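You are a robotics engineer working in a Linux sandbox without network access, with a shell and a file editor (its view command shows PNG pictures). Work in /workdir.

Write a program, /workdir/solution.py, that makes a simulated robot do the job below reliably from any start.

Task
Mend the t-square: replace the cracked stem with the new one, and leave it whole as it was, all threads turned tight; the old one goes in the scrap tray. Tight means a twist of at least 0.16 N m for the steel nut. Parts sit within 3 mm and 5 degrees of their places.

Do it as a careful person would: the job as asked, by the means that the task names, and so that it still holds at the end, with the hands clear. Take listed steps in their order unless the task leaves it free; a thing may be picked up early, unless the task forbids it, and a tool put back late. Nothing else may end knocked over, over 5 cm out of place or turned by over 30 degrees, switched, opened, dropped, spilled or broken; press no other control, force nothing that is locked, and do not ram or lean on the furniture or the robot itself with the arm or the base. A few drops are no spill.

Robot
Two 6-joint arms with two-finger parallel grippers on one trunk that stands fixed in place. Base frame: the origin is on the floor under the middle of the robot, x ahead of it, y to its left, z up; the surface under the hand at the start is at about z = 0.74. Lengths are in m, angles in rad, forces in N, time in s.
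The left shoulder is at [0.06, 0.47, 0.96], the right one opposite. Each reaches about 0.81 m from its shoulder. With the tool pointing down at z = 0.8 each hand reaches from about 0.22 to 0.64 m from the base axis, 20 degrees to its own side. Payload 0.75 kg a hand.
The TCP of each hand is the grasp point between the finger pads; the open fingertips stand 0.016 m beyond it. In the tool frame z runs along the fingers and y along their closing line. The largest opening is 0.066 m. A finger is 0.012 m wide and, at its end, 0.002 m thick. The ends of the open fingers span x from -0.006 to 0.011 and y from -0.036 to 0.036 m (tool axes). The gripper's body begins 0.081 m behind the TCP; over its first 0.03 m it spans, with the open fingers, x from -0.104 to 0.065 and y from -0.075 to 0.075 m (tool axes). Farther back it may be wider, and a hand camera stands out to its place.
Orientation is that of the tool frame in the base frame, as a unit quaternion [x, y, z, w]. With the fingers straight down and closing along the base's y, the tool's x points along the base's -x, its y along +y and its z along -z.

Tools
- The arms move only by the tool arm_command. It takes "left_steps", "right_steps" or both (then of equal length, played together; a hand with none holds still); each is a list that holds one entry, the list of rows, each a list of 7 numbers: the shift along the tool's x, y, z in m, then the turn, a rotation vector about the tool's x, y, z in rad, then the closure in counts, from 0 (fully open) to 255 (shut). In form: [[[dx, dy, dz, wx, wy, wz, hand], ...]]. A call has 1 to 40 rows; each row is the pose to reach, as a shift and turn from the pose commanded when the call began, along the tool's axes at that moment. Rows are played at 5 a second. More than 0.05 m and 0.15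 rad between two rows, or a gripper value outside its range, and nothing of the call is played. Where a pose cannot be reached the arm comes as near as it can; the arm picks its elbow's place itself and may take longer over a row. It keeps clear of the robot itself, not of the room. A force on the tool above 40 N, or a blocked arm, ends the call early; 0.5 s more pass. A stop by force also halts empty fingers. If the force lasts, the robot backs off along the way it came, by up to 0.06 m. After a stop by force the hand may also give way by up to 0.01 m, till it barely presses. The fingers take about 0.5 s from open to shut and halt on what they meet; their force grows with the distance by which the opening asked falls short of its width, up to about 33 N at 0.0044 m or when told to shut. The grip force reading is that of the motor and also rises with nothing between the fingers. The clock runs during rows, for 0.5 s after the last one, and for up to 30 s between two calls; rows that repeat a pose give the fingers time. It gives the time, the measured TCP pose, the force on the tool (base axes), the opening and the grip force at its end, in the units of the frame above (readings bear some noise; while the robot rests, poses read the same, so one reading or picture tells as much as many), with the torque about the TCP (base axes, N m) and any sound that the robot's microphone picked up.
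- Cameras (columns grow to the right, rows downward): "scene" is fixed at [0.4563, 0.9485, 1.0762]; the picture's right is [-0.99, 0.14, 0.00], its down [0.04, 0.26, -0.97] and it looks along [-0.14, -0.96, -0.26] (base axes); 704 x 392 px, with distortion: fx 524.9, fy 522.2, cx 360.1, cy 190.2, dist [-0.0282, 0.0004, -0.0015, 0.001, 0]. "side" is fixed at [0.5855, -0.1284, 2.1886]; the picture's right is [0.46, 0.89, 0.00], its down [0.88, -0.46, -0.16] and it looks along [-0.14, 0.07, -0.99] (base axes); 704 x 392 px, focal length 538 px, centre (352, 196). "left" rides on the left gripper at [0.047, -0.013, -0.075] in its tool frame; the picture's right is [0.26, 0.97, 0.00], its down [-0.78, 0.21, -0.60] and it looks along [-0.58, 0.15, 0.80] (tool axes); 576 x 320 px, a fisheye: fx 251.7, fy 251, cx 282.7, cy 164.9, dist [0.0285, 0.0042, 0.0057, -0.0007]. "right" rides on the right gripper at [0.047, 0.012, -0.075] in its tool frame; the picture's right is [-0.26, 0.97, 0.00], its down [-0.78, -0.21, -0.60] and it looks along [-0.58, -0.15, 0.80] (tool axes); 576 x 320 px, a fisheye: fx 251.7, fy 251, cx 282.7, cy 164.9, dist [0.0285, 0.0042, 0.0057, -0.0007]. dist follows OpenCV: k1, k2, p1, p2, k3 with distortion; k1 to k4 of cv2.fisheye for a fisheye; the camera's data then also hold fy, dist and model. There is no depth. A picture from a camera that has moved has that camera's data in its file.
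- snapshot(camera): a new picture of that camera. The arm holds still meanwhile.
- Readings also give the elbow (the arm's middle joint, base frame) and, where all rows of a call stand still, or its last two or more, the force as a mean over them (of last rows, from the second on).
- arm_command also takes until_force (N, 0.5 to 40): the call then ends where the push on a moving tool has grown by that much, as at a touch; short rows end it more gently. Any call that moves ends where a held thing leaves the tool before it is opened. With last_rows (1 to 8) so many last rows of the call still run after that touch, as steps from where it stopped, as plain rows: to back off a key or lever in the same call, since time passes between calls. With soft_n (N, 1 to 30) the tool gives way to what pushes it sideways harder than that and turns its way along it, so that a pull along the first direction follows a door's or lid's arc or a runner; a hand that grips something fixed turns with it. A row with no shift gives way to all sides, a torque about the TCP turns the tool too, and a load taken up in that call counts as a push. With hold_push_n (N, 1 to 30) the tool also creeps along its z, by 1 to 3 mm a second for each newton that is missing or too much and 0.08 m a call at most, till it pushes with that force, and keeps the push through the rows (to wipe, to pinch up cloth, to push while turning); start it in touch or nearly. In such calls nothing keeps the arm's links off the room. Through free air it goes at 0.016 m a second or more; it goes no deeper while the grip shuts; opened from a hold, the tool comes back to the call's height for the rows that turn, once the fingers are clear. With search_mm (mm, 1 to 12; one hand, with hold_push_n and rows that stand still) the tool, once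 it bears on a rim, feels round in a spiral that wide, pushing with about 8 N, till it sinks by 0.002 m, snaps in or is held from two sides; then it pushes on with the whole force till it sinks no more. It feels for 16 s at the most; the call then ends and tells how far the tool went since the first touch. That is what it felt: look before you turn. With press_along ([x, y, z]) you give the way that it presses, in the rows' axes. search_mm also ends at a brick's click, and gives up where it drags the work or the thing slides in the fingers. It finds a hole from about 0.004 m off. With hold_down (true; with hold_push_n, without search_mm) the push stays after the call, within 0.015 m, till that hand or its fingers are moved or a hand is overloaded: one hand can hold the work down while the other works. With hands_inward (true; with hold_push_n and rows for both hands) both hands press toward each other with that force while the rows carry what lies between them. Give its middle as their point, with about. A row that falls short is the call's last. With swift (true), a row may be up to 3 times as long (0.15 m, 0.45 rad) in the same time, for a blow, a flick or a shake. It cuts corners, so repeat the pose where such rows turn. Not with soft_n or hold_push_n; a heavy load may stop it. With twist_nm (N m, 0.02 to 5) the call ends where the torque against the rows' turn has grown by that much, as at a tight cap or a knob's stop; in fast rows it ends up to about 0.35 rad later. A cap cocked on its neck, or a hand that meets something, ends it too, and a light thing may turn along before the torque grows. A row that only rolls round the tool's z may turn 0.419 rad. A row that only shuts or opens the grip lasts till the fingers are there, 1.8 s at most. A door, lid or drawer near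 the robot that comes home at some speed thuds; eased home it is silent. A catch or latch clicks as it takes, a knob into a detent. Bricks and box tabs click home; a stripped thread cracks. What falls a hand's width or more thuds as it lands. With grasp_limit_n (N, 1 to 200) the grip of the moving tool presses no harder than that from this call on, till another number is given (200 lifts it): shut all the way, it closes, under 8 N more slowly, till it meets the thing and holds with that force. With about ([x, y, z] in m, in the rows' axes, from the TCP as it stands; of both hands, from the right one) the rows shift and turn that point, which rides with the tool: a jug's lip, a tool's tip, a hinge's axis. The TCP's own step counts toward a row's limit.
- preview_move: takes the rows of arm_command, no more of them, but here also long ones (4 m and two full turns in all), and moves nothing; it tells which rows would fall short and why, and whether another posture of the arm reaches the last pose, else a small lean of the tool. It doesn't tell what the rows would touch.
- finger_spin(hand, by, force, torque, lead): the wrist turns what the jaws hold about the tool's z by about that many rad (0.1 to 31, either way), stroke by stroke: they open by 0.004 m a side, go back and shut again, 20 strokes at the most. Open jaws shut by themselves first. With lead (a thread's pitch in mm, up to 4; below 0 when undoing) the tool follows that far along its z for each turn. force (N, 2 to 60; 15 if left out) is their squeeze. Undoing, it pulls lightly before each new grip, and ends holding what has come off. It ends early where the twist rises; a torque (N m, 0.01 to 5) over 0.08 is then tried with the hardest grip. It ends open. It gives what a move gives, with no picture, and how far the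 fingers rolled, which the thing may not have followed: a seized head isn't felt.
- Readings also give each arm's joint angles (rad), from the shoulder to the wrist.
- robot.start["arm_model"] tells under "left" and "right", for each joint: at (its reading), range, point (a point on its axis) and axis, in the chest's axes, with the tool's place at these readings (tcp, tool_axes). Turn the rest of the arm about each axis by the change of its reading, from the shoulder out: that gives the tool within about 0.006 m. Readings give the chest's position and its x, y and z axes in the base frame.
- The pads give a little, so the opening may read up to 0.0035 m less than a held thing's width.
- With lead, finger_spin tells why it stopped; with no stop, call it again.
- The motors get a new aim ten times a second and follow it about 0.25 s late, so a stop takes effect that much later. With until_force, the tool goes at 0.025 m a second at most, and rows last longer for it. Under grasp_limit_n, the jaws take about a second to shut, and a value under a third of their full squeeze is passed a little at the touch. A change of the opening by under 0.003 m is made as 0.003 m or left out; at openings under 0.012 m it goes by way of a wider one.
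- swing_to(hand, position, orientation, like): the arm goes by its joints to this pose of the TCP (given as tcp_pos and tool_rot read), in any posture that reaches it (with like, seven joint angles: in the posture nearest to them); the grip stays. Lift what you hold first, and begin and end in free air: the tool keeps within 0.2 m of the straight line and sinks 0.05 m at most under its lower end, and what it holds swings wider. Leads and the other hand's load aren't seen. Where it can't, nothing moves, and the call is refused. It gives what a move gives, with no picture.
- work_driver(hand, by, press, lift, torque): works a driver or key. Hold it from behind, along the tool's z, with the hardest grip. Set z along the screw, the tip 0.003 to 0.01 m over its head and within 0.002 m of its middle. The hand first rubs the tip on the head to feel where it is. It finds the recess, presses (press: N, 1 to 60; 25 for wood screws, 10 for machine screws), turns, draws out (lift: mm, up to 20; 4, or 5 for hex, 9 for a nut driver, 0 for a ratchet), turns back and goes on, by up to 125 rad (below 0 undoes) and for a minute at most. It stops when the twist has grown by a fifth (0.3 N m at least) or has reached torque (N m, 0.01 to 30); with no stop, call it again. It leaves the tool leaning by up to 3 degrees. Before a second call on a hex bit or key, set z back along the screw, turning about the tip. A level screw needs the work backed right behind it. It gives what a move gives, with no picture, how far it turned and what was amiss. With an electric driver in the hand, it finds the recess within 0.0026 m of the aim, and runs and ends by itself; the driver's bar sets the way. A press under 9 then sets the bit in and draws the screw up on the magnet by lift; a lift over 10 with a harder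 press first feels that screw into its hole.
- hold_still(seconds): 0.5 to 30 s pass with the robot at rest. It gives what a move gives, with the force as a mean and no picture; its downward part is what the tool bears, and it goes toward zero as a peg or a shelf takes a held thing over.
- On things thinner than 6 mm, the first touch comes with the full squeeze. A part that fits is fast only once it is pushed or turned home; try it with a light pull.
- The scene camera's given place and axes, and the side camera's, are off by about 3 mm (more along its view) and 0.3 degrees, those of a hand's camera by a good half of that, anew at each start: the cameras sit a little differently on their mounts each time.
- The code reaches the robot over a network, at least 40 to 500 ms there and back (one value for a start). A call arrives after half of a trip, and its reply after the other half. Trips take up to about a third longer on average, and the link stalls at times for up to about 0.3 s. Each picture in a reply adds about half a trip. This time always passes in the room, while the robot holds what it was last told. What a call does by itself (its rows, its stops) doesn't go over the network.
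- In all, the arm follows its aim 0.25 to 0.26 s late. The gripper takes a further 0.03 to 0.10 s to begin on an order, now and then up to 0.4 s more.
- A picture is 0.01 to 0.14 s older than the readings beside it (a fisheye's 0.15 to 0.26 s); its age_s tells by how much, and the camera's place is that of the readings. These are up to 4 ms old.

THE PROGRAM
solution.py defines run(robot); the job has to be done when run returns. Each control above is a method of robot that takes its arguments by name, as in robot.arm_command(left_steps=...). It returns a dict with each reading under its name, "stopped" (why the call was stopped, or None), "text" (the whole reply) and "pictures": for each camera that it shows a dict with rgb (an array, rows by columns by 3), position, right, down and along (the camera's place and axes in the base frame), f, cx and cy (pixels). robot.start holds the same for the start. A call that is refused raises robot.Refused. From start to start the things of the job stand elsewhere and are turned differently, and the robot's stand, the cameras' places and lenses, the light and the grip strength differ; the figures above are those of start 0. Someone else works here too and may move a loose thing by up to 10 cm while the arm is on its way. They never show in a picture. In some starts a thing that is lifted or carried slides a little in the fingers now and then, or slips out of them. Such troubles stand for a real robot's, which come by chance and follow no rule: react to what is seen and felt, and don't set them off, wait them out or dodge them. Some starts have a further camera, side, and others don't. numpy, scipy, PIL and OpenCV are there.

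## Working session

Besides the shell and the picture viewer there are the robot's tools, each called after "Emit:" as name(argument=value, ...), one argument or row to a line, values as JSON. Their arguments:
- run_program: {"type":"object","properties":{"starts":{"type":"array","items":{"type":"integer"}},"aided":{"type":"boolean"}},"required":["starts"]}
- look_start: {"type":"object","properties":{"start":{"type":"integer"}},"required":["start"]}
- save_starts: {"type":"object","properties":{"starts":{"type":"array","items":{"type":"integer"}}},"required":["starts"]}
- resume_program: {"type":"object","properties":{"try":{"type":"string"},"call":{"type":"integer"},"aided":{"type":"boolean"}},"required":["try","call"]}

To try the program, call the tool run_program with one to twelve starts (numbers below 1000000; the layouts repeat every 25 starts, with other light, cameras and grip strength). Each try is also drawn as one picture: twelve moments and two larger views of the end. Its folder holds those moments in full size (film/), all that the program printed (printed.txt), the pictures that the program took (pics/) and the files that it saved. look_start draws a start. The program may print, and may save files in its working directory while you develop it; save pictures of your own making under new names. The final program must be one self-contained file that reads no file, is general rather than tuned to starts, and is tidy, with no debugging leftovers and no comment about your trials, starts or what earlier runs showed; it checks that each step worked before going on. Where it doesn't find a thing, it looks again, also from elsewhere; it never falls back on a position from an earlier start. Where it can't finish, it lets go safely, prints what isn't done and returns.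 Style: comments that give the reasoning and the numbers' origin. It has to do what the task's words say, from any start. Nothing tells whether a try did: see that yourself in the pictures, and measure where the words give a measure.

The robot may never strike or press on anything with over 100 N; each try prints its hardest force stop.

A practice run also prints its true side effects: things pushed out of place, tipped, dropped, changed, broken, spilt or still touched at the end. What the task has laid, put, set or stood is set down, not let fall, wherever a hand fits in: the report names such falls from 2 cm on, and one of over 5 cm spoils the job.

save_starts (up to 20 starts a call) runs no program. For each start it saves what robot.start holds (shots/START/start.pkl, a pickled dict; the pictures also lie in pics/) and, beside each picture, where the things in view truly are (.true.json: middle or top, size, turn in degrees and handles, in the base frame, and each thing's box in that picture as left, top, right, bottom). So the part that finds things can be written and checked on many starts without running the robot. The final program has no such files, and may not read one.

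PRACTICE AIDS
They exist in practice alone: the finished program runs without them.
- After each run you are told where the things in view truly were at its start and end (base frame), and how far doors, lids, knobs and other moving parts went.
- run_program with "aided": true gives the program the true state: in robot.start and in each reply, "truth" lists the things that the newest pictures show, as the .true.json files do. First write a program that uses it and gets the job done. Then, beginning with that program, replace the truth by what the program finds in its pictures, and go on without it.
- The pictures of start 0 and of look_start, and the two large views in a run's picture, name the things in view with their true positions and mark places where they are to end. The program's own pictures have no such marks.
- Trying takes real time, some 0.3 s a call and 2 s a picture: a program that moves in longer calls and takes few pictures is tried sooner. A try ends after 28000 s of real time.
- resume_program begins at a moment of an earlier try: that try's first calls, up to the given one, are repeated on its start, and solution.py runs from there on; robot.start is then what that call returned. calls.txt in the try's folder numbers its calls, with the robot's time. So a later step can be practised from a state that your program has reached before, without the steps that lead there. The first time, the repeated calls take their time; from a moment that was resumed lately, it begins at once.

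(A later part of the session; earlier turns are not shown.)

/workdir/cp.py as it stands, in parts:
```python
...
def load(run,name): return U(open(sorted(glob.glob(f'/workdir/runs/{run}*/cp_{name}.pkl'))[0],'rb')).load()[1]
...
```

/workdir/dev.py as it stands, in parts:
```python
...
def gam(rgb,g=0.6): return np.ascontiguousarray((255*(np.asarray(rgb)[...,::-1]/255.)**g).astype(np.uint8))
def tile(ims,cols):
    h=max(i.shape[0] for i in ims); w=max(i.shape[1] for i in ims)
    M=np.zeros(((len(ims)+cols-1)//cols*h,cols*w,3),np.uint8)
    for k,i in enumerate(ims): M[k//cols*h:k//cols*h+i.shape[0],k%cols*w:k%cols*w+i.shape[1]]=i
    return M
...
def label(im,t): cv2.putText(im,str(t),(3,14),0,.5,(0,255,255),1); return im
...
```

View /workdir/v/a.png

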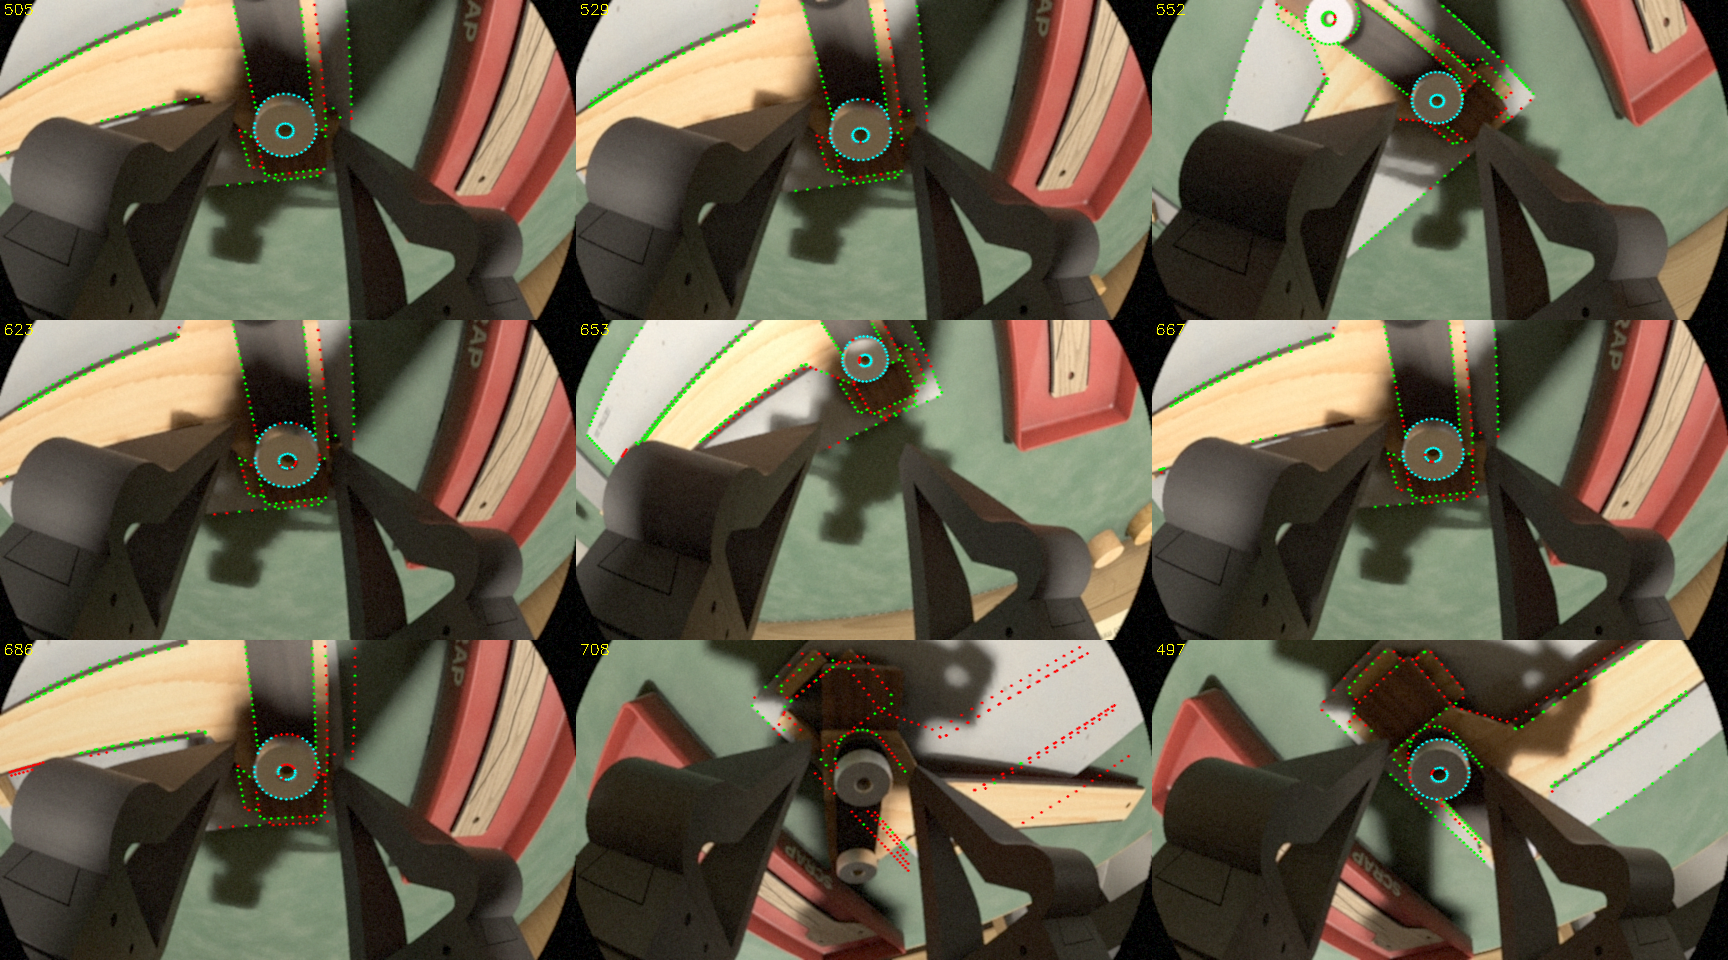

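```bash
cd /workdir && for r in 024_start107 022_start56 022_start51 024_start100; do echo == $r; grep -E "stroke to|tighten|confirm (f|s)|SETBACK|over studs|checkpoint s[67]" runs/$r/notes.txt | sed -n '/checkpoint s6/,$p' | sed -E 's/ tcp.*j6/ j6/; s/ w 0.*Mz/ Mz/; s/stopped in row.*/STOP/' | cut -c1-150 | grep -v "over studs" ; done
```

```text
== 024_start107
[281] checkpoint s6
[310] stroke to 5.08 t=561.5 j6 -2.89 Mz 0.05 g 33.2  
[316] stroke to 4.69 t=575.4 j6 -2.90 Mz -0.01 g 32.8  
[322] stroke to 4.06 t=588.5 j6 -2.90 Mz 0.01 g 33.2  
[329] stroke to 3.14 t=603.8 j6 -2.90 Mz 0.02 g 33.3  
[336] stroke to 1.74 t=618.2 j6 -2.90 Mz 0.05 g 33.0  
[345] stroke to 0.48 t=639.1 j6 -2.91 Mz 0.01 g 33.5  
[354] stroke to -0.20 t=657.7 j6 -0.04 Mz -0.13 g 32.7 STOP
[368] tighten [0.0, 0.12, 0.23, 0.26, 0.23, 0.36] [-0.06 -0.1 ] []
[371] confirm first nut [0.12 0.22 0.74]
[371] checkpoint s7
[406] stroke to 3.81 t=738.0 j6 -2.89 Mz -0.02 g 32.9  
[415] stroke to 2.61 t=754.9 j6 -2.91 Mz 0.05 g 32.8  
[421] stroke to 1.30 t=770.7 j6 -2.90 Mz 0.03 g 33.5  
[428] stroke to 0.13 t=787.8 j6 -2.90 Mz -0.01 g 32.9  
[436] stroke to -0.65 t=806.8 j6 -2.92 Mz 0.03 g 33.6  
[443] stroke to -0.92 t=824.0 j6 -2.90 Mz 0.01 g 32.5  
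[453] stroke to -0.12 t=840.3 j6 2.17 Mz -0.16 g 33.0 STOP
[471] tighten [0.0, 0.24, 0.18, 0.14, 0.15, 0.16, 0.26, 0.26, 0.26, 0.29, 0.38] [-0.35 -1.12] []
[474] confirm second nut [0.26 0.47 1.42]
== 022_start56
[297] checkpoint s6
[329] stroke to 5.07 t=560.7 j6 -2.92 Mz 0.03 g 33.5  
[337] stroke to 4.77 t=576.1 j6 -2.90 Mz 0.03 g 32.7  
[346] stroke to 3.86 t=592.5 j6 -2.89 Mz 0.06 g 33.0  
[352] stroke to 2.59 t=605.5 j6 -2.90 Mz 0.01 g 33.8  
[359] stroke to 1.79 t=619.8 j6 -2.90 Mz 0.0 g 33.3  
[367] stroke to 0.90 t=635.0 j6 -2.90 Mz 0.01 g 33.0  
[374] stroke to 0.80 t=648.9 j6 0.22 Mz -0.15 g 33.1 STOP
[389] tighten [0.0, 0.13, 0.19, 0.2, 0.25, 0.27, 0.28, 0.33] [ 0.23 -0.47] []
[392] confirm first nut [-0.1  -0.22 -0.52]
[392] checkpoint s7
[430] stroke to 5.08 t=728.8 j6 -2.90 Mz 0.02 g 32.8  
[436] stroke to 4.86 t=741.5 j6 -2.90 Mz 0.04 g 33.1  
[445] stroke to 4.33 t=757.5 j6 -2.91 Mz 0.03 g 33.0  
[453] stroke to 3.39 t=772.6 j6 -2.91 Mz 0.03 g 33.2  
[459] stroke to 2.60 t=785.3 j6 -2.90 Mz 0.02 g 32.8  
[465] stroke to 1.30 t=798.0 j6 -2.90 Mz 0.05 g 33.1  
[473] stroke to 1.04 t=810.8 j6 2.54 Mz -0.17 g 32.9 STOP
[494] tighten [0.0, 0.25, 0.25, 0.27, 0.28, 0.21, 0.23, 0.1, 0.08, 0.06, 0.12, 0.26, 0.29, 0.41] [-0.96 -1.31] []
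[497] confirm second nut [ 0.05 -0.25  0.6 ]
== 022_start51
[250] checkpoint s6
[279] stroke to 5.08 t=428.4 j6 -2.90 Mz 0.05 g 20.0  
[286] stroke to 4.03 t=442.7 j6 -2.91 Mz 0.01 g 20.6  
[292] stroke to 2.84 t=454.1 j6 -2.90 Mz 0.04 g 19.5  
[300] stroke to 2.05 t=468.4 j6 -2.92 Mz 0.05 g 20.1  
[307] stroke to 1.46 t=481.0 j6 -2.90 Mz 0.05 g 19.9  
[314] stroke to 0.40 t=500.1 j6 -2.92 Mz 0.07 g 19.9  
[320] stroke to 0.05 t=511.5 j6 1.26 Mz -0.07 g 19.6 STOP
[342] tighten [0.0, 0.06, 0.12, 0.13, 0.11, 0.22, 0.17, 0.28, 0.18, 0.24, 0.11, 0.16, 0.07, 0.06, 0.06] [-0.16 -1.69] []
[363] tighten [0.0, 0.1, 0.05, 0.0, 0.05, 0.11, 0.23, 0.16, 0.22, 0.2, 0.14, 0.11, 0.05, 0.07, -0.02] [-0.27 -1.69] []
[366] confirm first nut [ 0.11 -0.24  0.15]
[366] checkpoint s7
[397] stroke to 4.23 t=595.3 j6 -2.88 Mz -0.02 g 20.4  
[404] stroke to 2.98 t=607.7 j6 -2.90 Mz -0.03 g 20.2  
[410] stroke to 1.81 t=620.9 j6 -2.90 Mz 0.01 g 20.2  
[416] stroke to 0.77 t=635.1 j6 -2.89 Mz 0.0 g 19.9  
[423] stroke to -0.25 t=654.0 j6 -2.92 Mz 0.05 g 20.1  
[431] stroke to -0.92 t=674.4 j6 -2.90 Mz -0.01 g 19.7  
[438] stroke to -0.06 t=684.6 j6 2.53 Mz -0.14 g 19.9 STOP
[461] tighten [0.0, 0.17, 0.14, 0.14, 0.14, 0.1, 0.08, 0.04, 0.17, 0.17, 0.19, 0.27, 0.22, 0.27, 0.18] [-0.28 -1.39] []
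[480] tighten [0.0, 0.22, 0.21, 0.22, 0.14, 0.14, 0.07, 0.07, 0.12, 0.06, 0.08, 0.14, 0.26, 0.15, 0.23] [-0.47 -1.61] []
[483] confirm second nut [0.23 0.14 1.28]
== 024_start100
[291] checkpoint s6
[326] stroke to 5.07 t=538.6 j6 -2.93 Mz 0.0 g 33.3  
[333] stroke to 4.09 t=552.7 j6 -2.91 Mz -0.02 g 32.5  
[341] stroke to 3.21 t=566.6 j6 -2.87 Mz 0.05 g 32.6  
[348] stroke to 2.19 t=579.5 j6 -2.91 Mz 0.0 g 32.5  
[355] stroke to 1.59 t=592.5 j6 -2.89 Mz -0.01 g 32.9  
[363] stroke to 0.66 t=611.8 j6 -2.91 Mz 0.01 g 33.2  
[369] stroke to 0.72 t=621.3 j6 2.57 Mz -0.18 g 32.9 STOP
[389] tighten [0.0, 0.21, 0.3, 0.26, 0.22, 0.19, 0.08, 0.05, 0.1, 0.2, 0.25, 0.29, 0.3] [-0.42 -1.1 ] []
[392] confirm first nut [-0.07 -0.29  0.45]
[392] checkpoint s7
[431] stroke to 5.08 t=701.2 j6 -2.89 Mz 0.03 g 33.2  
[439] stroke to 4.69 t=715.3 j6 -2.90 Mz 0.03 g 33.4  
[445] stroke to 3.83 t=727.1 j6 -2.90 Mz 0.03 g 32.6  
[453] stroke to 3.00 t=742.0 j6 -2.91 Mz 0.03 g 33.1  
[460] stroke to 2.25 t=754.9 j6 -2.90 Mz 0.01 g 33.2  
[466] stroke to 0.91 t=767.5 j6 -2.91 Mz 0.07 g 32.6  
[472] stroke to 0.99 t=777.7 j6 1.62 Mz -0.17 g 33.3 STOP
[489] tighten [0.0, 0.2, 0.15, 0.14, 0.06, 0.1, 0.16, 0.22, 0.26, 0.31] [-2.01  0.21] []
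[492] confirm second nut [ 0.11 -0.12  0.87]
```

```bash
cd /workdir && grep -v -E "\] (look) " runs/024_start110/notes.txt | sed -n '/checkpoint s2/,$p' | awk '!/spot/ || $0 ~ / 0\.[6-9][0-9] e/' | cut -c1-200 | head -40; echo; grep -v -E "\] (look) " runs/024_start112/notes.txt | sed -n '/checkpoint s1/,$p' | awk '!/spot/ || $0 ~ / 0\.[6-9][0-9] e/' | cut -c1-200 | tail -n +20 | head -60
```

```text
[146] checkpoint s2
[149] see clamp strip 0.88 0.76 0.04 e0.88 103 [ 0.2  -0.27 -0.08] [ 0.02  0.   -0.42]
[151] see clamp strip 0.91 0.78 0.01 e0.90 81 [ 0.06  0.21 -0.  ] [0.03 0.01 0.17]
[153] at clamp strip t=305.0 tcp [ 0.3  3.9 19.9] tilt [0.1 0.2] j6 0.56 w 0.0385 F [1.0, -0.3, 1.1] Mz 0.02 g 0.1  
[155] TEXT arm_command stopped in row 5 (left hand): the held thing left the tool; the commanded pose is now the measured one
[155] SETBACK the left arm did not get there (stopped in row 5 (left hand): the held thing left the tool; the commanded pose is now the measured one)
[160] spot clamp strip [0.48 0.36 0.75] -73 0.67 e0.72 34 0.003999999999999962 0.003999999900017315
[160] spot clamp strip [0.48 0.36 0.75] 107 0.67 e0.72 34 0.003999999999999962 0.003999999900017315
[160] spot clamp strip [0.46 0.34 0.76] -77 0.69 e0.75 42 0.009999999999999967 0.003999999900017315
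[160] spot clamp strip [0.46 0.34 0.76] 103 0.69 e0.75 42 0.009999999999999967 0.003999999900017315
[160] spot clamp strip [0.49 0.36 0.75] -73 0.76 e0.79 35 0.003999999999999962 0.003999999900017315
[160] spot clamp strip [0.49 0.36 0.75] 107 0.76 e0.79 35 0.003999999999999962 0.003999999900017315
[162] spot clamp strip [0.55 0.37 0.76] -76 0.70 e0.73 53 0.009999999999999967 0.003999999900017315
[162] spot clamp strip [0.55 0.37 0.76] 104 0.70 e0.73 53 0.009999999999999967 0.003999999900017315
[166] spot clamp strip [0.4  0.33 0.76] -76 0.60 e0.66 49 0.015999999999999973 0.003999999900017315
[166] spot clamp strip [0.4  0.33 0.76] 104 0.60 e0.66 49 0.015999999999999973 0.003999999900017315
[166] spot clamp strip [0.38 0.32 0.76] -76 0.69 e0.74 51 0.015999999999999973 0.003999999900017315
[166] spot clamp strip [0.38 0.32 0.76] 104 0.69 e0.74 51 0.015999999999999973 0.003999999900017315
[172] spot clamp strip [0.45 0.2  0.76] -77 0.63 e0.66 44 0.011999999999999969 0.003999999900017315
[172] spot clamp strip [0.45 0.2  0.76] 103 0.63 e0.66 44 0.011999999999999969 0.003999999900017315
[178] spot clamp strip [0.33 0.31 0.76] -76 0.68 e0.72 53 0.01399999999999997 0.003999999900017315
[178] spot clamp strip [0.33 0.31 0.76] 104 0.68 e0.72 53 0.01399999999999997 0.003999999900017315
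[186] spot clamp strip [0.44 0.12 0.76] -103 0.67 e0.69 53 0.01399999999999997 0.03299999990002789
[186] spot clamp strip [0.44 0.12 0.76] 77 0.67 e0.69 53 0.01399999999999997 0.03299999990002789
[188] spot clamp strip [ 0.48 -0.31  0.77] -89 0.64 e0.67 57 0.02399999999999998 0.02499999990003232
[188] spot clamp strip [ 0.48 -0.31  0.77] 91 0.64 e0.67 57 0.02399999999999998 0.02499999990003232
[188] spot clamp strip [ 0.45 -0.35  0.76] -85 0.77 e0.81 46 0.02399999999999998 0.02499999990003232
[188] spot clamp strip [ 0.45 -0.35  0.76] 95 0.77 e0.81 46 0.02399999999999998 0.02499999990003232
[194] spot clamp strip [ 0.4  -0.1   0.77] -14 0.63 e0.66 74 0.03199999999999999 0.0329999999000421
[194] spot clamp strip [ 0.4  -0.1   0.77] 166 0.63 e0.66 74 0.03199999999999999 0.0329999999000421
[194] spot clamp strip [ 0.39 -0.13  0.77] -16 0.67 e0.71 74 0.03199999999999999 0.0329999999000421
[194] spot clamp strip [ 0.39 -0.13  0.77] 164 0.67 e0.71 74 0.03199999999999999 0.0329999999000421
[194] spot clamp strip [ 0.4  -0.07  0.78] -14 0.61 e0.64 55 0.03199999999999999 0.0329999999000421
[194] spot clamp strip [ 0.4  -0.07  0.78] 166 0.61 e0.64 55 0.03199999999999999 0.0329999999000421
[194] spot clamp strip [ 0.39 -0.13  0.77] -13 0.61 e0.65 67 0.03199999999999999 0.0329999999000421
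[194] spot clamp strip [ 0.39 -0.13  0.77] 167 0.61 e0.65 67 0.03199999999999999 0.0329999999000421
[194] spot clamp strip [ 0.4  -0.07  0.77] -14 0.65 e0.68 59 0.03199999999999999 0.0329999999000421
[194] spot clamp strip [ 0.4  -0.07  0.77] 166 0.65 e0.68 59 0.03199999999999999 0.0329999999000421
[196] spot clamp strip [ 0.4  -0.28  0.74] -87 0.65 e0.66 55 -4.163336342344337e-17 0.007999999899993782
[196] spot clamp strip [ 0.4  -0.28  0.74] 93 0.65 e0.66 55 -4.163336342344337e-17 0.007999999899996623

[138] see second nut 0.84 0.84 0.16 e0.83 48 [ 0.2   0.05 -0.01] [-0.    0.03  0.  ]
[139] grip t=258.2 tcp [ 0.3 -0.1 21.3] tilt [-0.2 -0.1] j6 -2.90 w 0.0429 F [-4.5, 2.8, 1.5] Mz 0.0 g 0.1  
[141] undo 5.6452130390287 6.461690689530952 []
[143] SETBACK the second nut has slipped in the fingers
[144] TEXT arm_command stopped in row 1 (left hand): the held thing left the tool; the commanded pose is now the measured one
[144] SETBACK the left arm did not get there (stopped in row 1 (left hand): the held thing left the tool; the commanded pose is now the measured one)
[151] spot second nut [0.58 0.13 0.75] 0 0.97 e0.95 56 0.01399999999999997 0.01399999990002243
[151] spot second nut [0.61 0.42 0.75] 0 0.69 e0.59 9 0.003999999999999962 0.003999999900017315
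[155] spot second nut [0.58 0.13 0.75] -0 0.72 e0.74 42 0.01399999999999997 0.01399999990002243
[159] spot second nut [0.63 0.29 0.75] 0 0.65 e0.65 11 0.003999999999999962 0.003999999900017315
[163] spot second nut [0.58 0.13 0.75] -0 0.91 e0.89 48 0.01399999999999997 0.01399999990000822
[163] spot second nut [0.5  0.03 0.76] -0 0.61 e0.62 11 0.01399999999999997 0.01399999990002243
[173] spot second nut [0.58 0.13 0.75] -0 0.66 e0.65 38 0.01399999999999997 0.01399999990000822
[177] spot second nut [0.6  0.26 0.74] 0 0.68 e0.68 26 -4.163336342344337e-17 0.0
[179] spot second nut [ 0.49 -0.01  0.76] 0 0.79 e0.77 11 0.01399999999999997 0.01399999990002243
[181] spot second nut [ 0.44 -0.08  0.74] -0 0.67 e0.68 15 -4.163336342344337e-17 0.0
[183] spot second nut [0.46 0.11 0.76] -0 0.70 e0.68 21 0.01399999999999997 0.01399999990002243
[191] spot second nut [0.43 0.27 0.74] -0 0.69 e0.66 12 0.003999999999999962 0.003999999900003104
[197] spot second nut [ 0.57 -0.09  0.76] 0 0.69 e0.65 30 0.019999999999999976 0.03299999990002789
[211] spot second nut [ 0.36 -0.63  0.74] 0 0.60 e0.59 28 -4.163336342344337e-17 0.0
[211] SETBACK the second nut is nowhere to be seen
[217] spot second nut [0.58 0.13 0.75] -0 0.96 e0.94 45 0.01399999999999997 0.01399999990002243
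[221] spot second nut [0.58 0.13 0.75] -0 0.81 e0.78 47 0.01399999999999997 0.01399999990002243
[225] spot second nut [0.48 0.12 0.77] -0 0.75 e0.72 15 0.02599999999999998 0.026735901471298007
[231] spot second nut [0.58 0.13 0.75] -0 0.97 e0.97 56 0.01399999999999997 0.01399999990002243
[233] spot second nut [0.61 0.42 0.75] -0 0.67 e0.54 10 0.003999999999999962 0.003999999900017315
[239] spot second nut [0.58 0.13 0.75] 0 0.64 e0.63 37 0.01399999999999997 0.01399999990002243
[241] spot second nut [0.58 0.13 0.75] 0 0.98 e0.98 50 0.01399999999999997 0.01399999990002243
[243] spot second nut [0.48 0.04 0.76] -0 0.68 e0.69 13 0.01399999999999997 0.01399999990002243
[253] spot second nut [0.37 0.36 0.75] 0 0.65 e0.72 11 0.003999999999999962 0.003999999900017315
[253] spot second nut [0.46 0.27 0.74] 0 0.61 e0.63 18 0.003999999999999962 0.003999999900017315
[255] spot second nut [ 0.56 -0.1   0.76] 0 0.74 e0.72 30 0.017999999999999974 0.03299999990002789
[257] spot second nut [0.57 0.24 0.76] 0 0.69 e0.61 9 0.011999999999999969 0.01399999990000822
[259] spot second nut [0.49 0.38 0.75] -0 0.64 e0.64 9 0.003999999999999962 0.003999999900017315
[265] spot second nut [ 0.59 -0.07  0.74] 0 0.71 e0.70 39 -4.163336342344337e-17 0.0
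[267] spot second nut [0.47 0.1  0.75] 0 0.72 e0.74 42 -4.163336342344337e-17 0.0
[270] see second nut 0.98 0.98 0.02 e0.97 56 [-3.15  2.6   7.11] [ 0.17 -0.11  0.  ]
[272] see second nut 0.86 0.86 0.14 e0.85 49 [-0.06 -0.08  0.48] [0.84 0.82 0.  ]
[276] at second nut t=498.9 tcp [ 0.2 -0.8 20.7] tilt [0.9 0.3] j6 0.00 w 0.0381 F [-0.6, 1.0, -1.6] Mz 0.05 g 0.0  
[279] see second nut 0.90 0.90 0.10 e0.91 36 [ 0.65 -0.27  1.45] [-0.06 -0.09 -0.02]
[283] see second nut 0.95 0.95 0.05 e0.94 39 [-0.27  0.03  0.56] [ 0.09 -0.01  0.01]
[287] set down t=516.9 tcp [ 3.7 -2.3 31.1] tilt [1.5 0.2] j6 -0.01 w 0.0219 F [-11.2, 8.2, 32.3] Mz 0.25 g 24.6  
[290] see second nut 0.43 0.34 0.34 e0.47 20 [-1.26 -1.07  0.16] [-0.01  0.02 -0.  ]
[290] SETBACK the second nut is not where it was
[297] spot second nut [0.46 0.17 0.77] -0 0.70 e0.71 27 0.027999999999999983 0.0329999999000421
[299] spot second nut [0.57 0.12 0.75] 0 0.98 e0.96 45 0.01399999999999997 0.01399999990000822
[311] spot second nut [0.58 0.12 0.75] 0 0.78 e0.84 46 0.01399999999999997 0.01399999990002243
[321] spot second nut [ 0.44 -0.08  0.74] 0 0.69 e0.70 11 -4.163336342344337e-17 0.0
[321] spot second nut [ 0.53 -0.02  0.76] 0 0.61 e0.65 22 0.01399999999999997 0.03299999990002789
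[327] spot second nut [0.58 0.12 0.75] 0 0.67 e0.68 39 0.01399999999999997 0.01399999990002243
[335] spot second nut [0.4  0.7  0.75] 0 0.65 e0.60 11 -4.163336342344337e-17 0.0
[337] spot second nut [ 0.56 -0.1   0.76] 0 0.70 e0.69 32 0.017999999999999974 0.0329999999000421
[341] spot second nut [0.63 0.43 0.74] -0 0.62 e0.73 11 -4.163336342344337e-17 0.0
[353] spot second nut [ 0.36 -0.63  0.74] -0 0.76 e0.70 22 -4.163336342344337e-17 0.0
[355] spot second nut [ 0.58 -0.61  0.74] -0 0.68 e0.64 31 -4.163336342344337e-17 0.0
[355] SETBACK the second nut is nowhere to be seen
[361] spot second nut [0.59 0.14 0.75] 0 0.95 e0.97 55 0.01399999999999997 0.01399999990002243
[365] spot second nut [0.7  0.15 0.74] 0 0.69 e0.66 9 -4.163336342344337e-17 0.0
[373] spot second nut [0.59 0.14 0.75] 0 0.80 e0.82 35 0.01399999999999997 0.01399999990000822
[375] spot second nut [0.59 0.14 0.75] -0 0.93 e0.93 42 0.01399999999999997 0.01399999990002243
```

View /workdir/runs/024_start110/film.png

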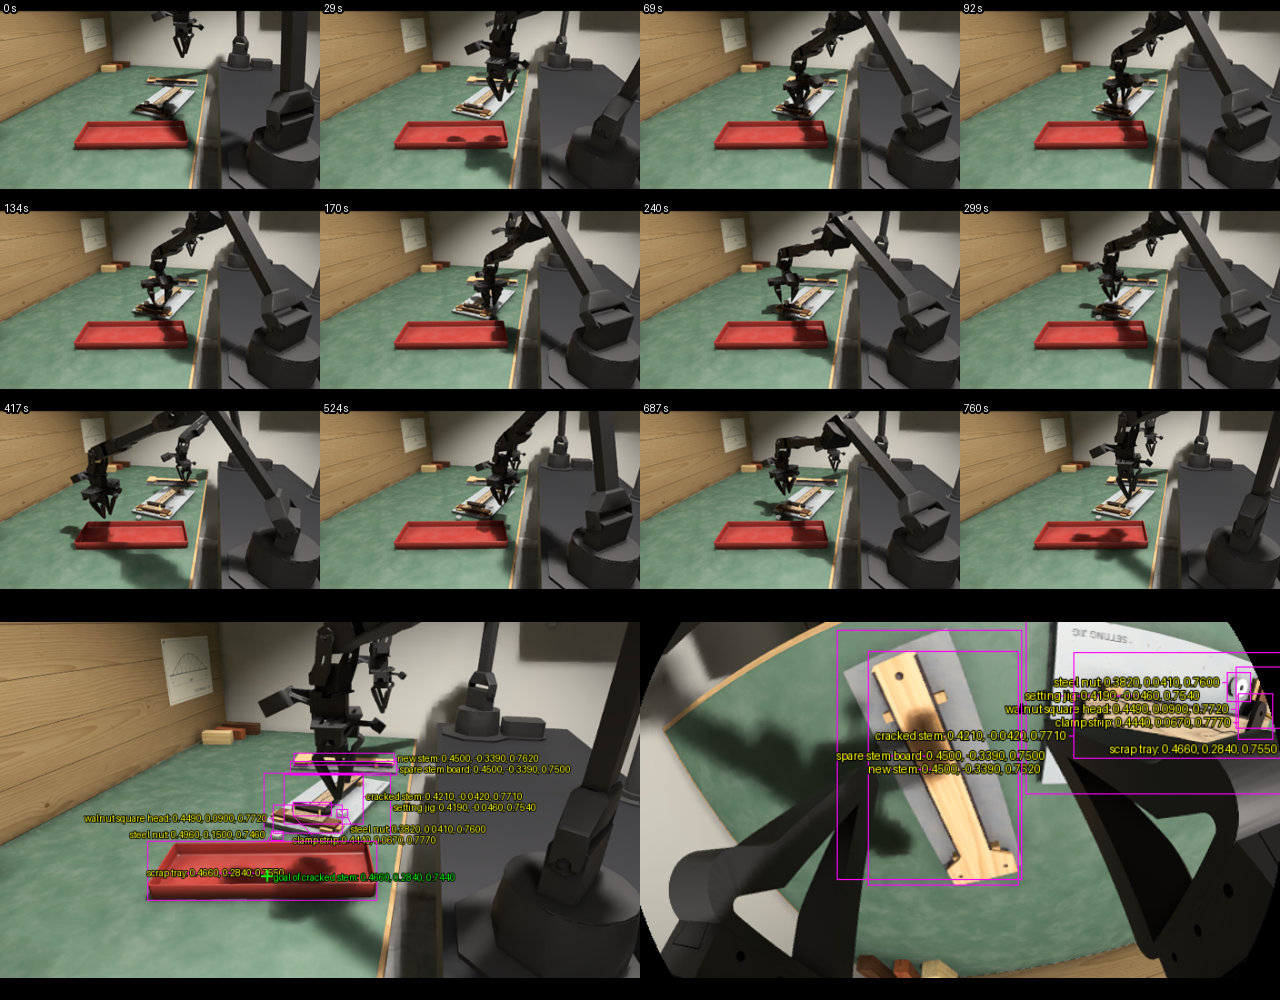

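```bash
cd /workdir && cat > raw.py <<'EOF'
from dev import *
d=sorted(glob.glob(f'/workdir/runs/{sys.argv[1]}*'))[0]; s=float(sys.argv[2])
log=pickle.load(open(d+'/log.pkl','rb')); ns=[n for n,a,k,r in log if a=='snapshot']
pics=sorted(p for p in glob.glob(d+'/pics/*.png') if not p.split('/')[-1].startswith('000'))
ims=[]
for n in map(int,sys.argv[3:]):
    k=int(np.argmin(np.abs(np.array(ns)-n))); ims.append(label(cv2.resize(gam(cv2.imread(pics[k])[...,::-1],.7),None,fx=s,fy=s,interpolation=cv2.INTER_CUBIC),ns[k]))
cv2.imwrite('v/a.png',tile(ims,3 if s<=1 else 2))
EOF
python3 raw.py 024_start110 1.0 158 160 162 164 186 190 && cp v/a.png v/b.png && python3 raw.py 024_start112 1.0 143 147 151 155 163 231; grep -E "^\[(15[6-9]|16[0-4])\]" runs/024_start110/notes.txt | cut -c1-120 | head -30;  grep -E "look" runs/024_start112/notes.txt | awk -F'[][]' '$2>=143 && $2<=270' | cut -c1-60 | tr '\n' ';' | sed 's/look setting jig//g' | cut -c1-1500
```

```text
[160] look setting jig 0.74 e0.59 299/426  [ 0.5  -0.6   0.51] [-0.08  0.26  0.07] off [ 0.62  0.05  0.02 -0.78 -2.9  -1
[160] spot clamp strip [0.43 0.15 0.76] -132 0.32 e0.33 26 0.01399999999999997 0.01399999990000822
[160] spot clamp strip [0.43 0.15 0.76] 48 0.32 e0.33 26 0.01399999999999997 0.01399999990000822
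[160] spot clamp strip [0.48 0.19 0.74] -76 0.31 e0.33 37 -4.163336342344337e-17 0.0
[160] spot clamp strip [0.48 0.19 0.74] 104 0.31 e0.33 37 -4.163336342344337e-17 0.0
[160] spot clamp strip [0.48 0.36 0.75] -73 0.67 e0.72 34 0.003999999999999962 0.003999999900017315
[160] spot clamp strip [0.48 0.36 0.75] 107 0.67 e0.72 34 0.003999999999999962 0.003999999900017315
[160] spot clamp strip [0.46 0.34 0.76] -77 0.69 e0.75 42 0.009999999999999967 0.003999999900017315
[160] spot clamp strip [0.46 0.34 0.76] 103 0.69 e0.75 42 0.009999999999999967 0.003999999900017315
[160] spot clamp strip [0.49 0.36 0.75] -73 0.76 e0.79 35 0.003999999999999962 0.003999999900017315
[160] spot clamp strip [0.49 0.36 0.75] 107 0.76 e0.79 35 0.003999999999999962 0.003999999900017315
[160] spot clamp strip [0.43 0.01 0.78] -13 0.53 e0.54 38 0.03199999999999999 0.0329999999000421
[160] spot clamp strip [0.43 0.01 0.78] 167 0.53 e0.54 38 0.03199999999999999 0.0329999999000421
[162] look setting jig 0.73 e0.65 140/191  [-0.42 -0.59  0.89] [ 0.17 -0.33 -0.16] off [ 0.54 -0.38  0.68 -0.55 -3.43 -1
[162] spot clamp strip [0.55 0.21 0.74] -76 0.34 e0.36 42 -4.163336342344337e-17 0.0
[162] spot clamp strip [0.55 0.21 0.74] 104 0.34 e0.36 42 -4.163336342344337e-17 0.0
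[162] spot clamp strip [0.59 0.35 0.75] -77 0.36 e0.36 43 0.003999999999999962 0.003999999900017315
[162] spot clamp strip [0.59 0.35 0.75] 103 0.36 e0.36 43 0.003999999999999962 0.003999999900017315
[162] spot clamp strip [0.57 0.23 0.76] -76 0.43 e0.44 46 0.011999999999999969 0.003999999900017315
[162] spot clamp strip [0.57 0.23 0.76] 104 0.43 e0.44 46 0.011999999999999969 0.003999999900017315
[162] spot clamp strip [0.5  0.17 0.74] -126 0.41 e0.43 24 -4.163336342344337e-17 0.0
[162] spot clamp strip [0.5  0.17 0.74] 54 0.41 e0.43 24 -4.163336342344337e-17 0.0
[162] spot clamp strip [0.55 0.37 0.76] -76 0.70 e0.73 53 0.009999999999999967 0.003999999900017315
[162] spot clamp strip [0.55 0.37 0.76] 104 0.70 e0.73 53 0.009999999999999967 0.003999999900017315
[162] spot clamp strip [0.56 0.23 0.76] -77 0.39 e0.41 43 0.011999999999999969 0.003999999900017315
[162] spot clamp strip [0.56 0.23 0.76] 103 0.39 e0.41 43 0.011999999999999969 0.003999999900017315
[164] look setting jig 0.68 e0.44 142/206  [-0.05  1.84 -0.02] [ 0.04 -0.02  0.08] off [ 0.5   0.11 -0.22 -0.55 -3.07 -1
[164] spot clamp strip [0.46 0.34 0.76] -76 0.53 e0.57 40 0.015999999999999973 0.003999999900017315
[164] spot clamp strip [0.46 0.34 0.76] 104 0.53 e0.57 40 0.015999999999999973 0.003999999900017315
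[164] spot clamp strip [0.51 0.36 0.76] -76 0.55 e0.62 45 0.015999999999999973 0.003999999900017315
[143]  0.76 e0.65 201/290  [ 0.26 -0.03  0.2;[149]  0.84 e0.74 314/382  [-1.11  0.19  0.5;[151]  0.69 e0.66 194/288  [ 2.82  1.23 -0.6;[153]  0.84 e0.75 217/272  [-1.18 -0.5  -0.3;[155]  0.45 e0.67 104/220  [0. 0. 0.] [0. 0.;[157]  0.82 e0.72 230/296  [-0.08 -0.38  0.2;[159]  0.76 e0.67 238/307  [0.15 0.99 1.42] ;[161]  0.71 e0.74 196/302  [ 0.09  0.38 -0.6;[163]  0.80 e0.69 292/383  [ 0.24 -0.56 -0.3;[165]  0.85 e0.81 265/319  [ 0.04 -0.1  -0.2;[167]  0.89 e0.84 271/310  [ 0.02 -0.37  0.1;[169]  0.84 e0.70 303/387  [0.07 0.08 0.16] ;[171]  0.72 e0.74 136/215  [-0.22  0.2   0.1;[173]  0.73 e0.73 163/220  [-0.53  0.2   1.0;[175]  0.84 e0.76 221/275  [ 1.05 -0.4  -1.3;[177]  0.62 e0.53 106/164  [-0.51  0.31 -0.3;[179]  0.65 e0.67 273/424  [ 1.13 -1.21  2.3;[181]  0.77 e0.80 340/461  [ 0.72  1.05 -0.8;[183]  0.68 e0.64 179/252  [-5.32 -3.6   1.8;[185]  0.64 e0.55 45/69  [-0.66 -0.01 -0.66];[187]  0.42 e0.30 8/28  [0. 0. 0.] [0. 0. 0.;[189]  0.61 e0.56 52/92  [-3.13  1.87 -0.77];[191]  0.76 e0.88 207/292  [-0.23 -2.72 -2.0;[193]  0.71 e0.77 42/57  [-0.25  1.29  0.12];[195]  0.39 e0.05 41/106  [0. 0. 0.] [0. 0. ;[197]  0.85 e0.84 137/162  [ 2.42  1.14 -0.4;[199]  0.74 e0.80 159/217  [-0.38  0.12  0.6;[201]  0.44 e0.30 25/58  [0. 0. 0.] [0. 0. 0;[203]  0.00 e0.00 0/0  [0. 0. 0.] [0. 0. 0.];[205]  0.25 e0.13 13/52  [0. 0. 0.] [0. 0. 0;[217]  0.78 e0.67 255/330  [ 0.33 -1.54 -1.8;[219]  0.80 e0.73 307/398  [ 0.04 -0.48  0.1;[221]  0.71 e0.81 242/321  [0.16 0.46 0.05] ;[223]  0.85 e0.
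```

View /workdir/v/b.png

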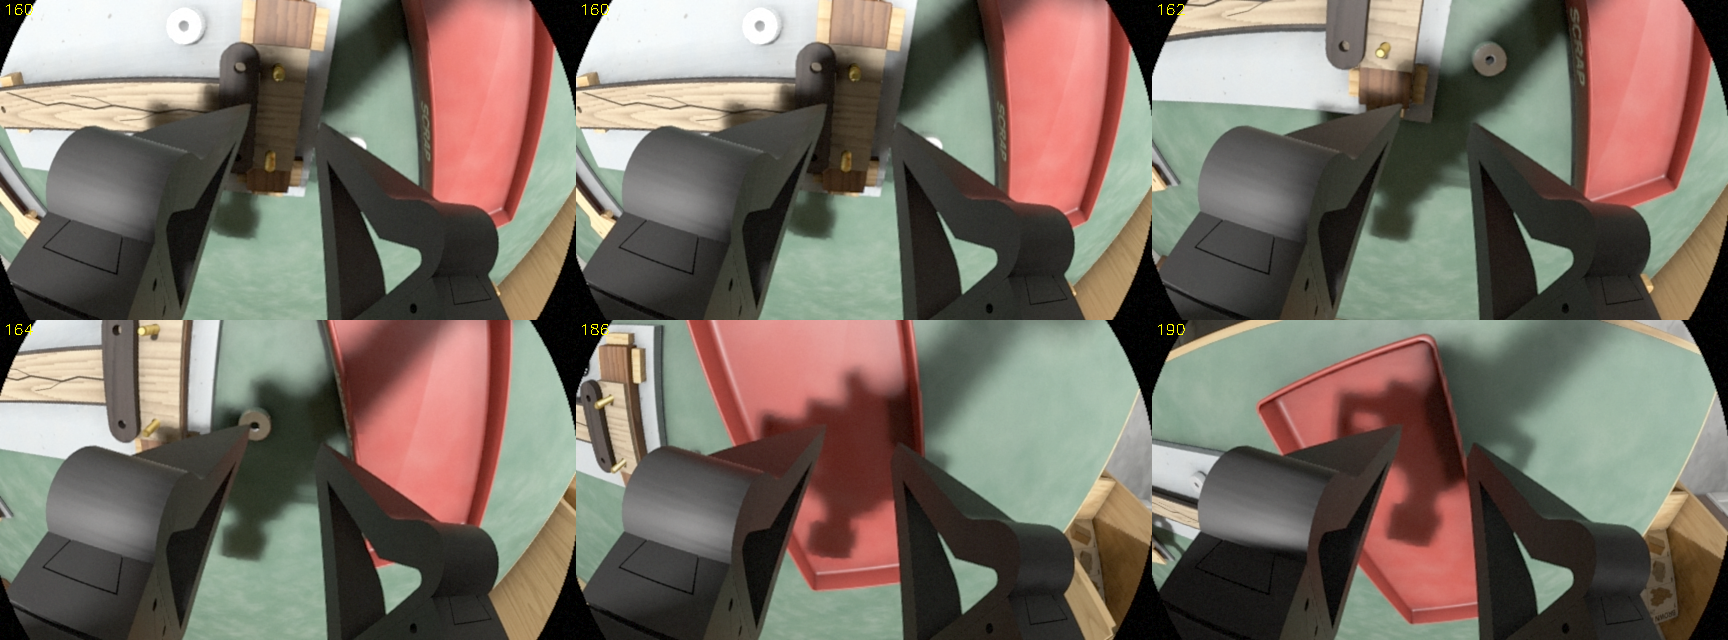

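View /workdir/v/a.png

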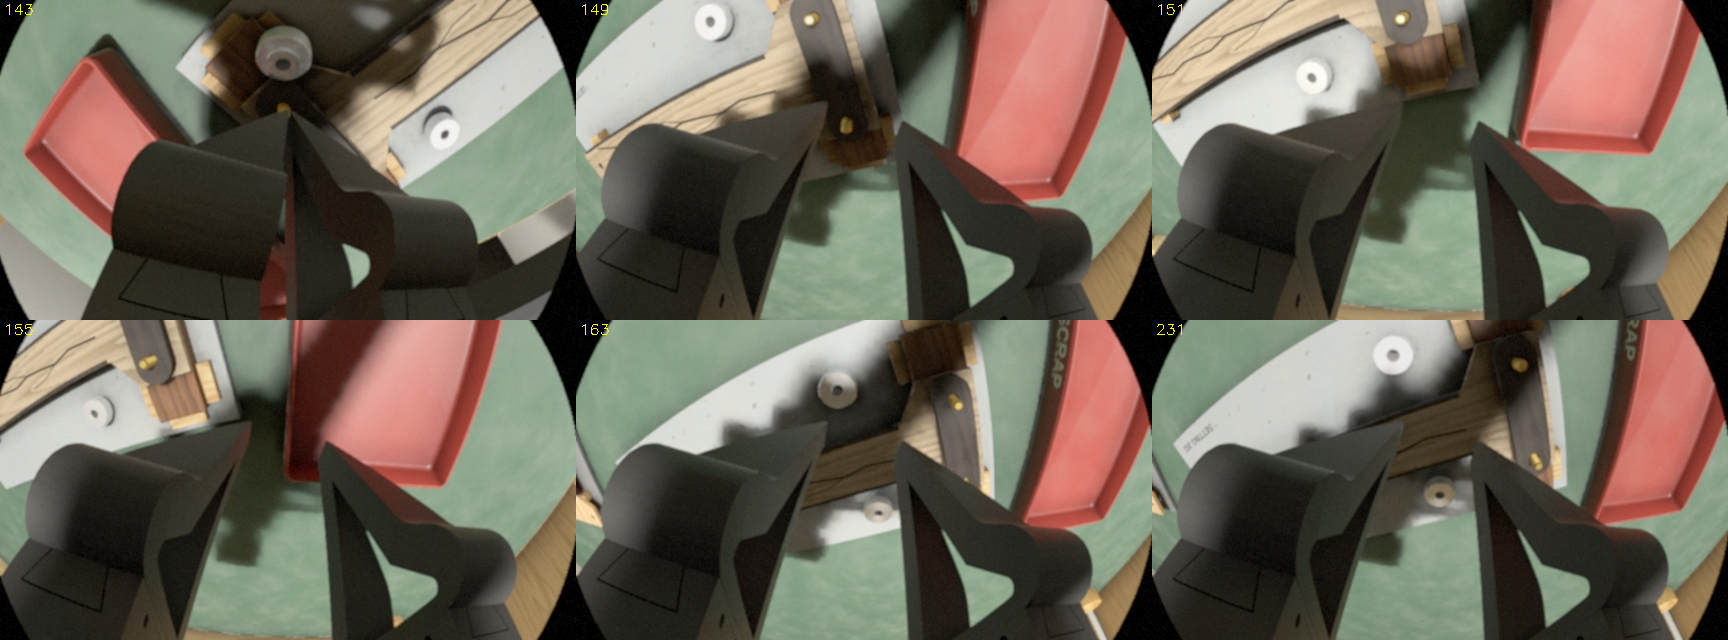

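```bash
cd /workdir && python3 - <<'EOF'
import pickle,numpy as np
for d,side,ns in (('024_start110','left',range(153,158)),('024_start112','left',range(141,146)),('024_start100','right',None),('022_start56','right',None)):
    L=pickle.load(open(f'runs/{d}/log.pkl','rb'))
    if ns is None:
        k=[n for n,a,kw,r in L if 'left the tool' in r['text']][0]; ns=range(k-1,k+3)
    print(d)
    for n,a,kw,r in L:
        if n in ns: print(' ',n,a,len(list(kw.values())[0][0]) if a=='arm_command' else '',r['time'],r[side+'_tcp_pos'],r[side+'_gripper_width'],r[side+'_grasp_force'],(r['stopped'] or '')[:60],[l for l in r['text'].split('\n') if 'sound' in l or 'heard' in l])
EOF
grep -v "\] look" runs/024_start105/notes.txt | grep -B6 -A8 SETBACK | grep -v "\] spot" | cut -c1-200;  grep  "\] look" runs/024_start105/notes.txt | awk '$5<0.5' | cut -c1-60
```

```text
024_start110
  153 arm_command 2 305.0 [0.455, 0.0946, 0.7941] 0.0385 0.1  []
  154 arm_command 3 306.6 [0.4545, 0.095, 0.796] 0.0229 26.0  []
  155 arm_command 5 309.0 [0.4559, 0.0941, 0.8244] 0.0 19.9 stopped in row 5 (left hand): the held thing left the tool;  []
  156 arm_command 3 310.5 [0.456, 0.0941, 0.8245] 0.0 19.5  []
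  157 arm_command 3 312.2 [0.4552, 0.0936, 0.8243] 0.03 0.0  []
024_start112
  141 arm_command 15 263.4 [0.5448, 0.1908, 0.808] 0.0219 25.0  []
  142 arm_command 3 264.7 [0.5459, 0.19, 0.8225] 0.0084 0.1  []
[236] confirm new stem [ 1.51 -0.61  0.17]
[236] checkpoint s5
[240] see clamp strip 0.88 0.72 0.01 e0.87 89 [-1.44  1.46 -0.19] [-0.06 -0.01  0.22]
[242] SURPRISE setting jig
[242] see clamp strip 0.87 0.72 0.02 e0.86 88 [-0.13 -1.61 -0.73] [-0.01  0.01 -0.7 ]
[244] at clamp strip t=415.4 tcp [ 0.5  3.1 18.7] tilt [0.2 0.2] j6 2.40 w 0.0391 F [1.3, -1.6, 1.6] Mz 0.0 g 0.1  
[247] SETBACK the setting jig is not where it was
[247] look setting jig 0.27 e0.30 48/193  [0. 0. 0.] [0. 0. Traceback (most recent call last):
  File "<stdin>", line 8, in <module>
KeyError: 'time'
```

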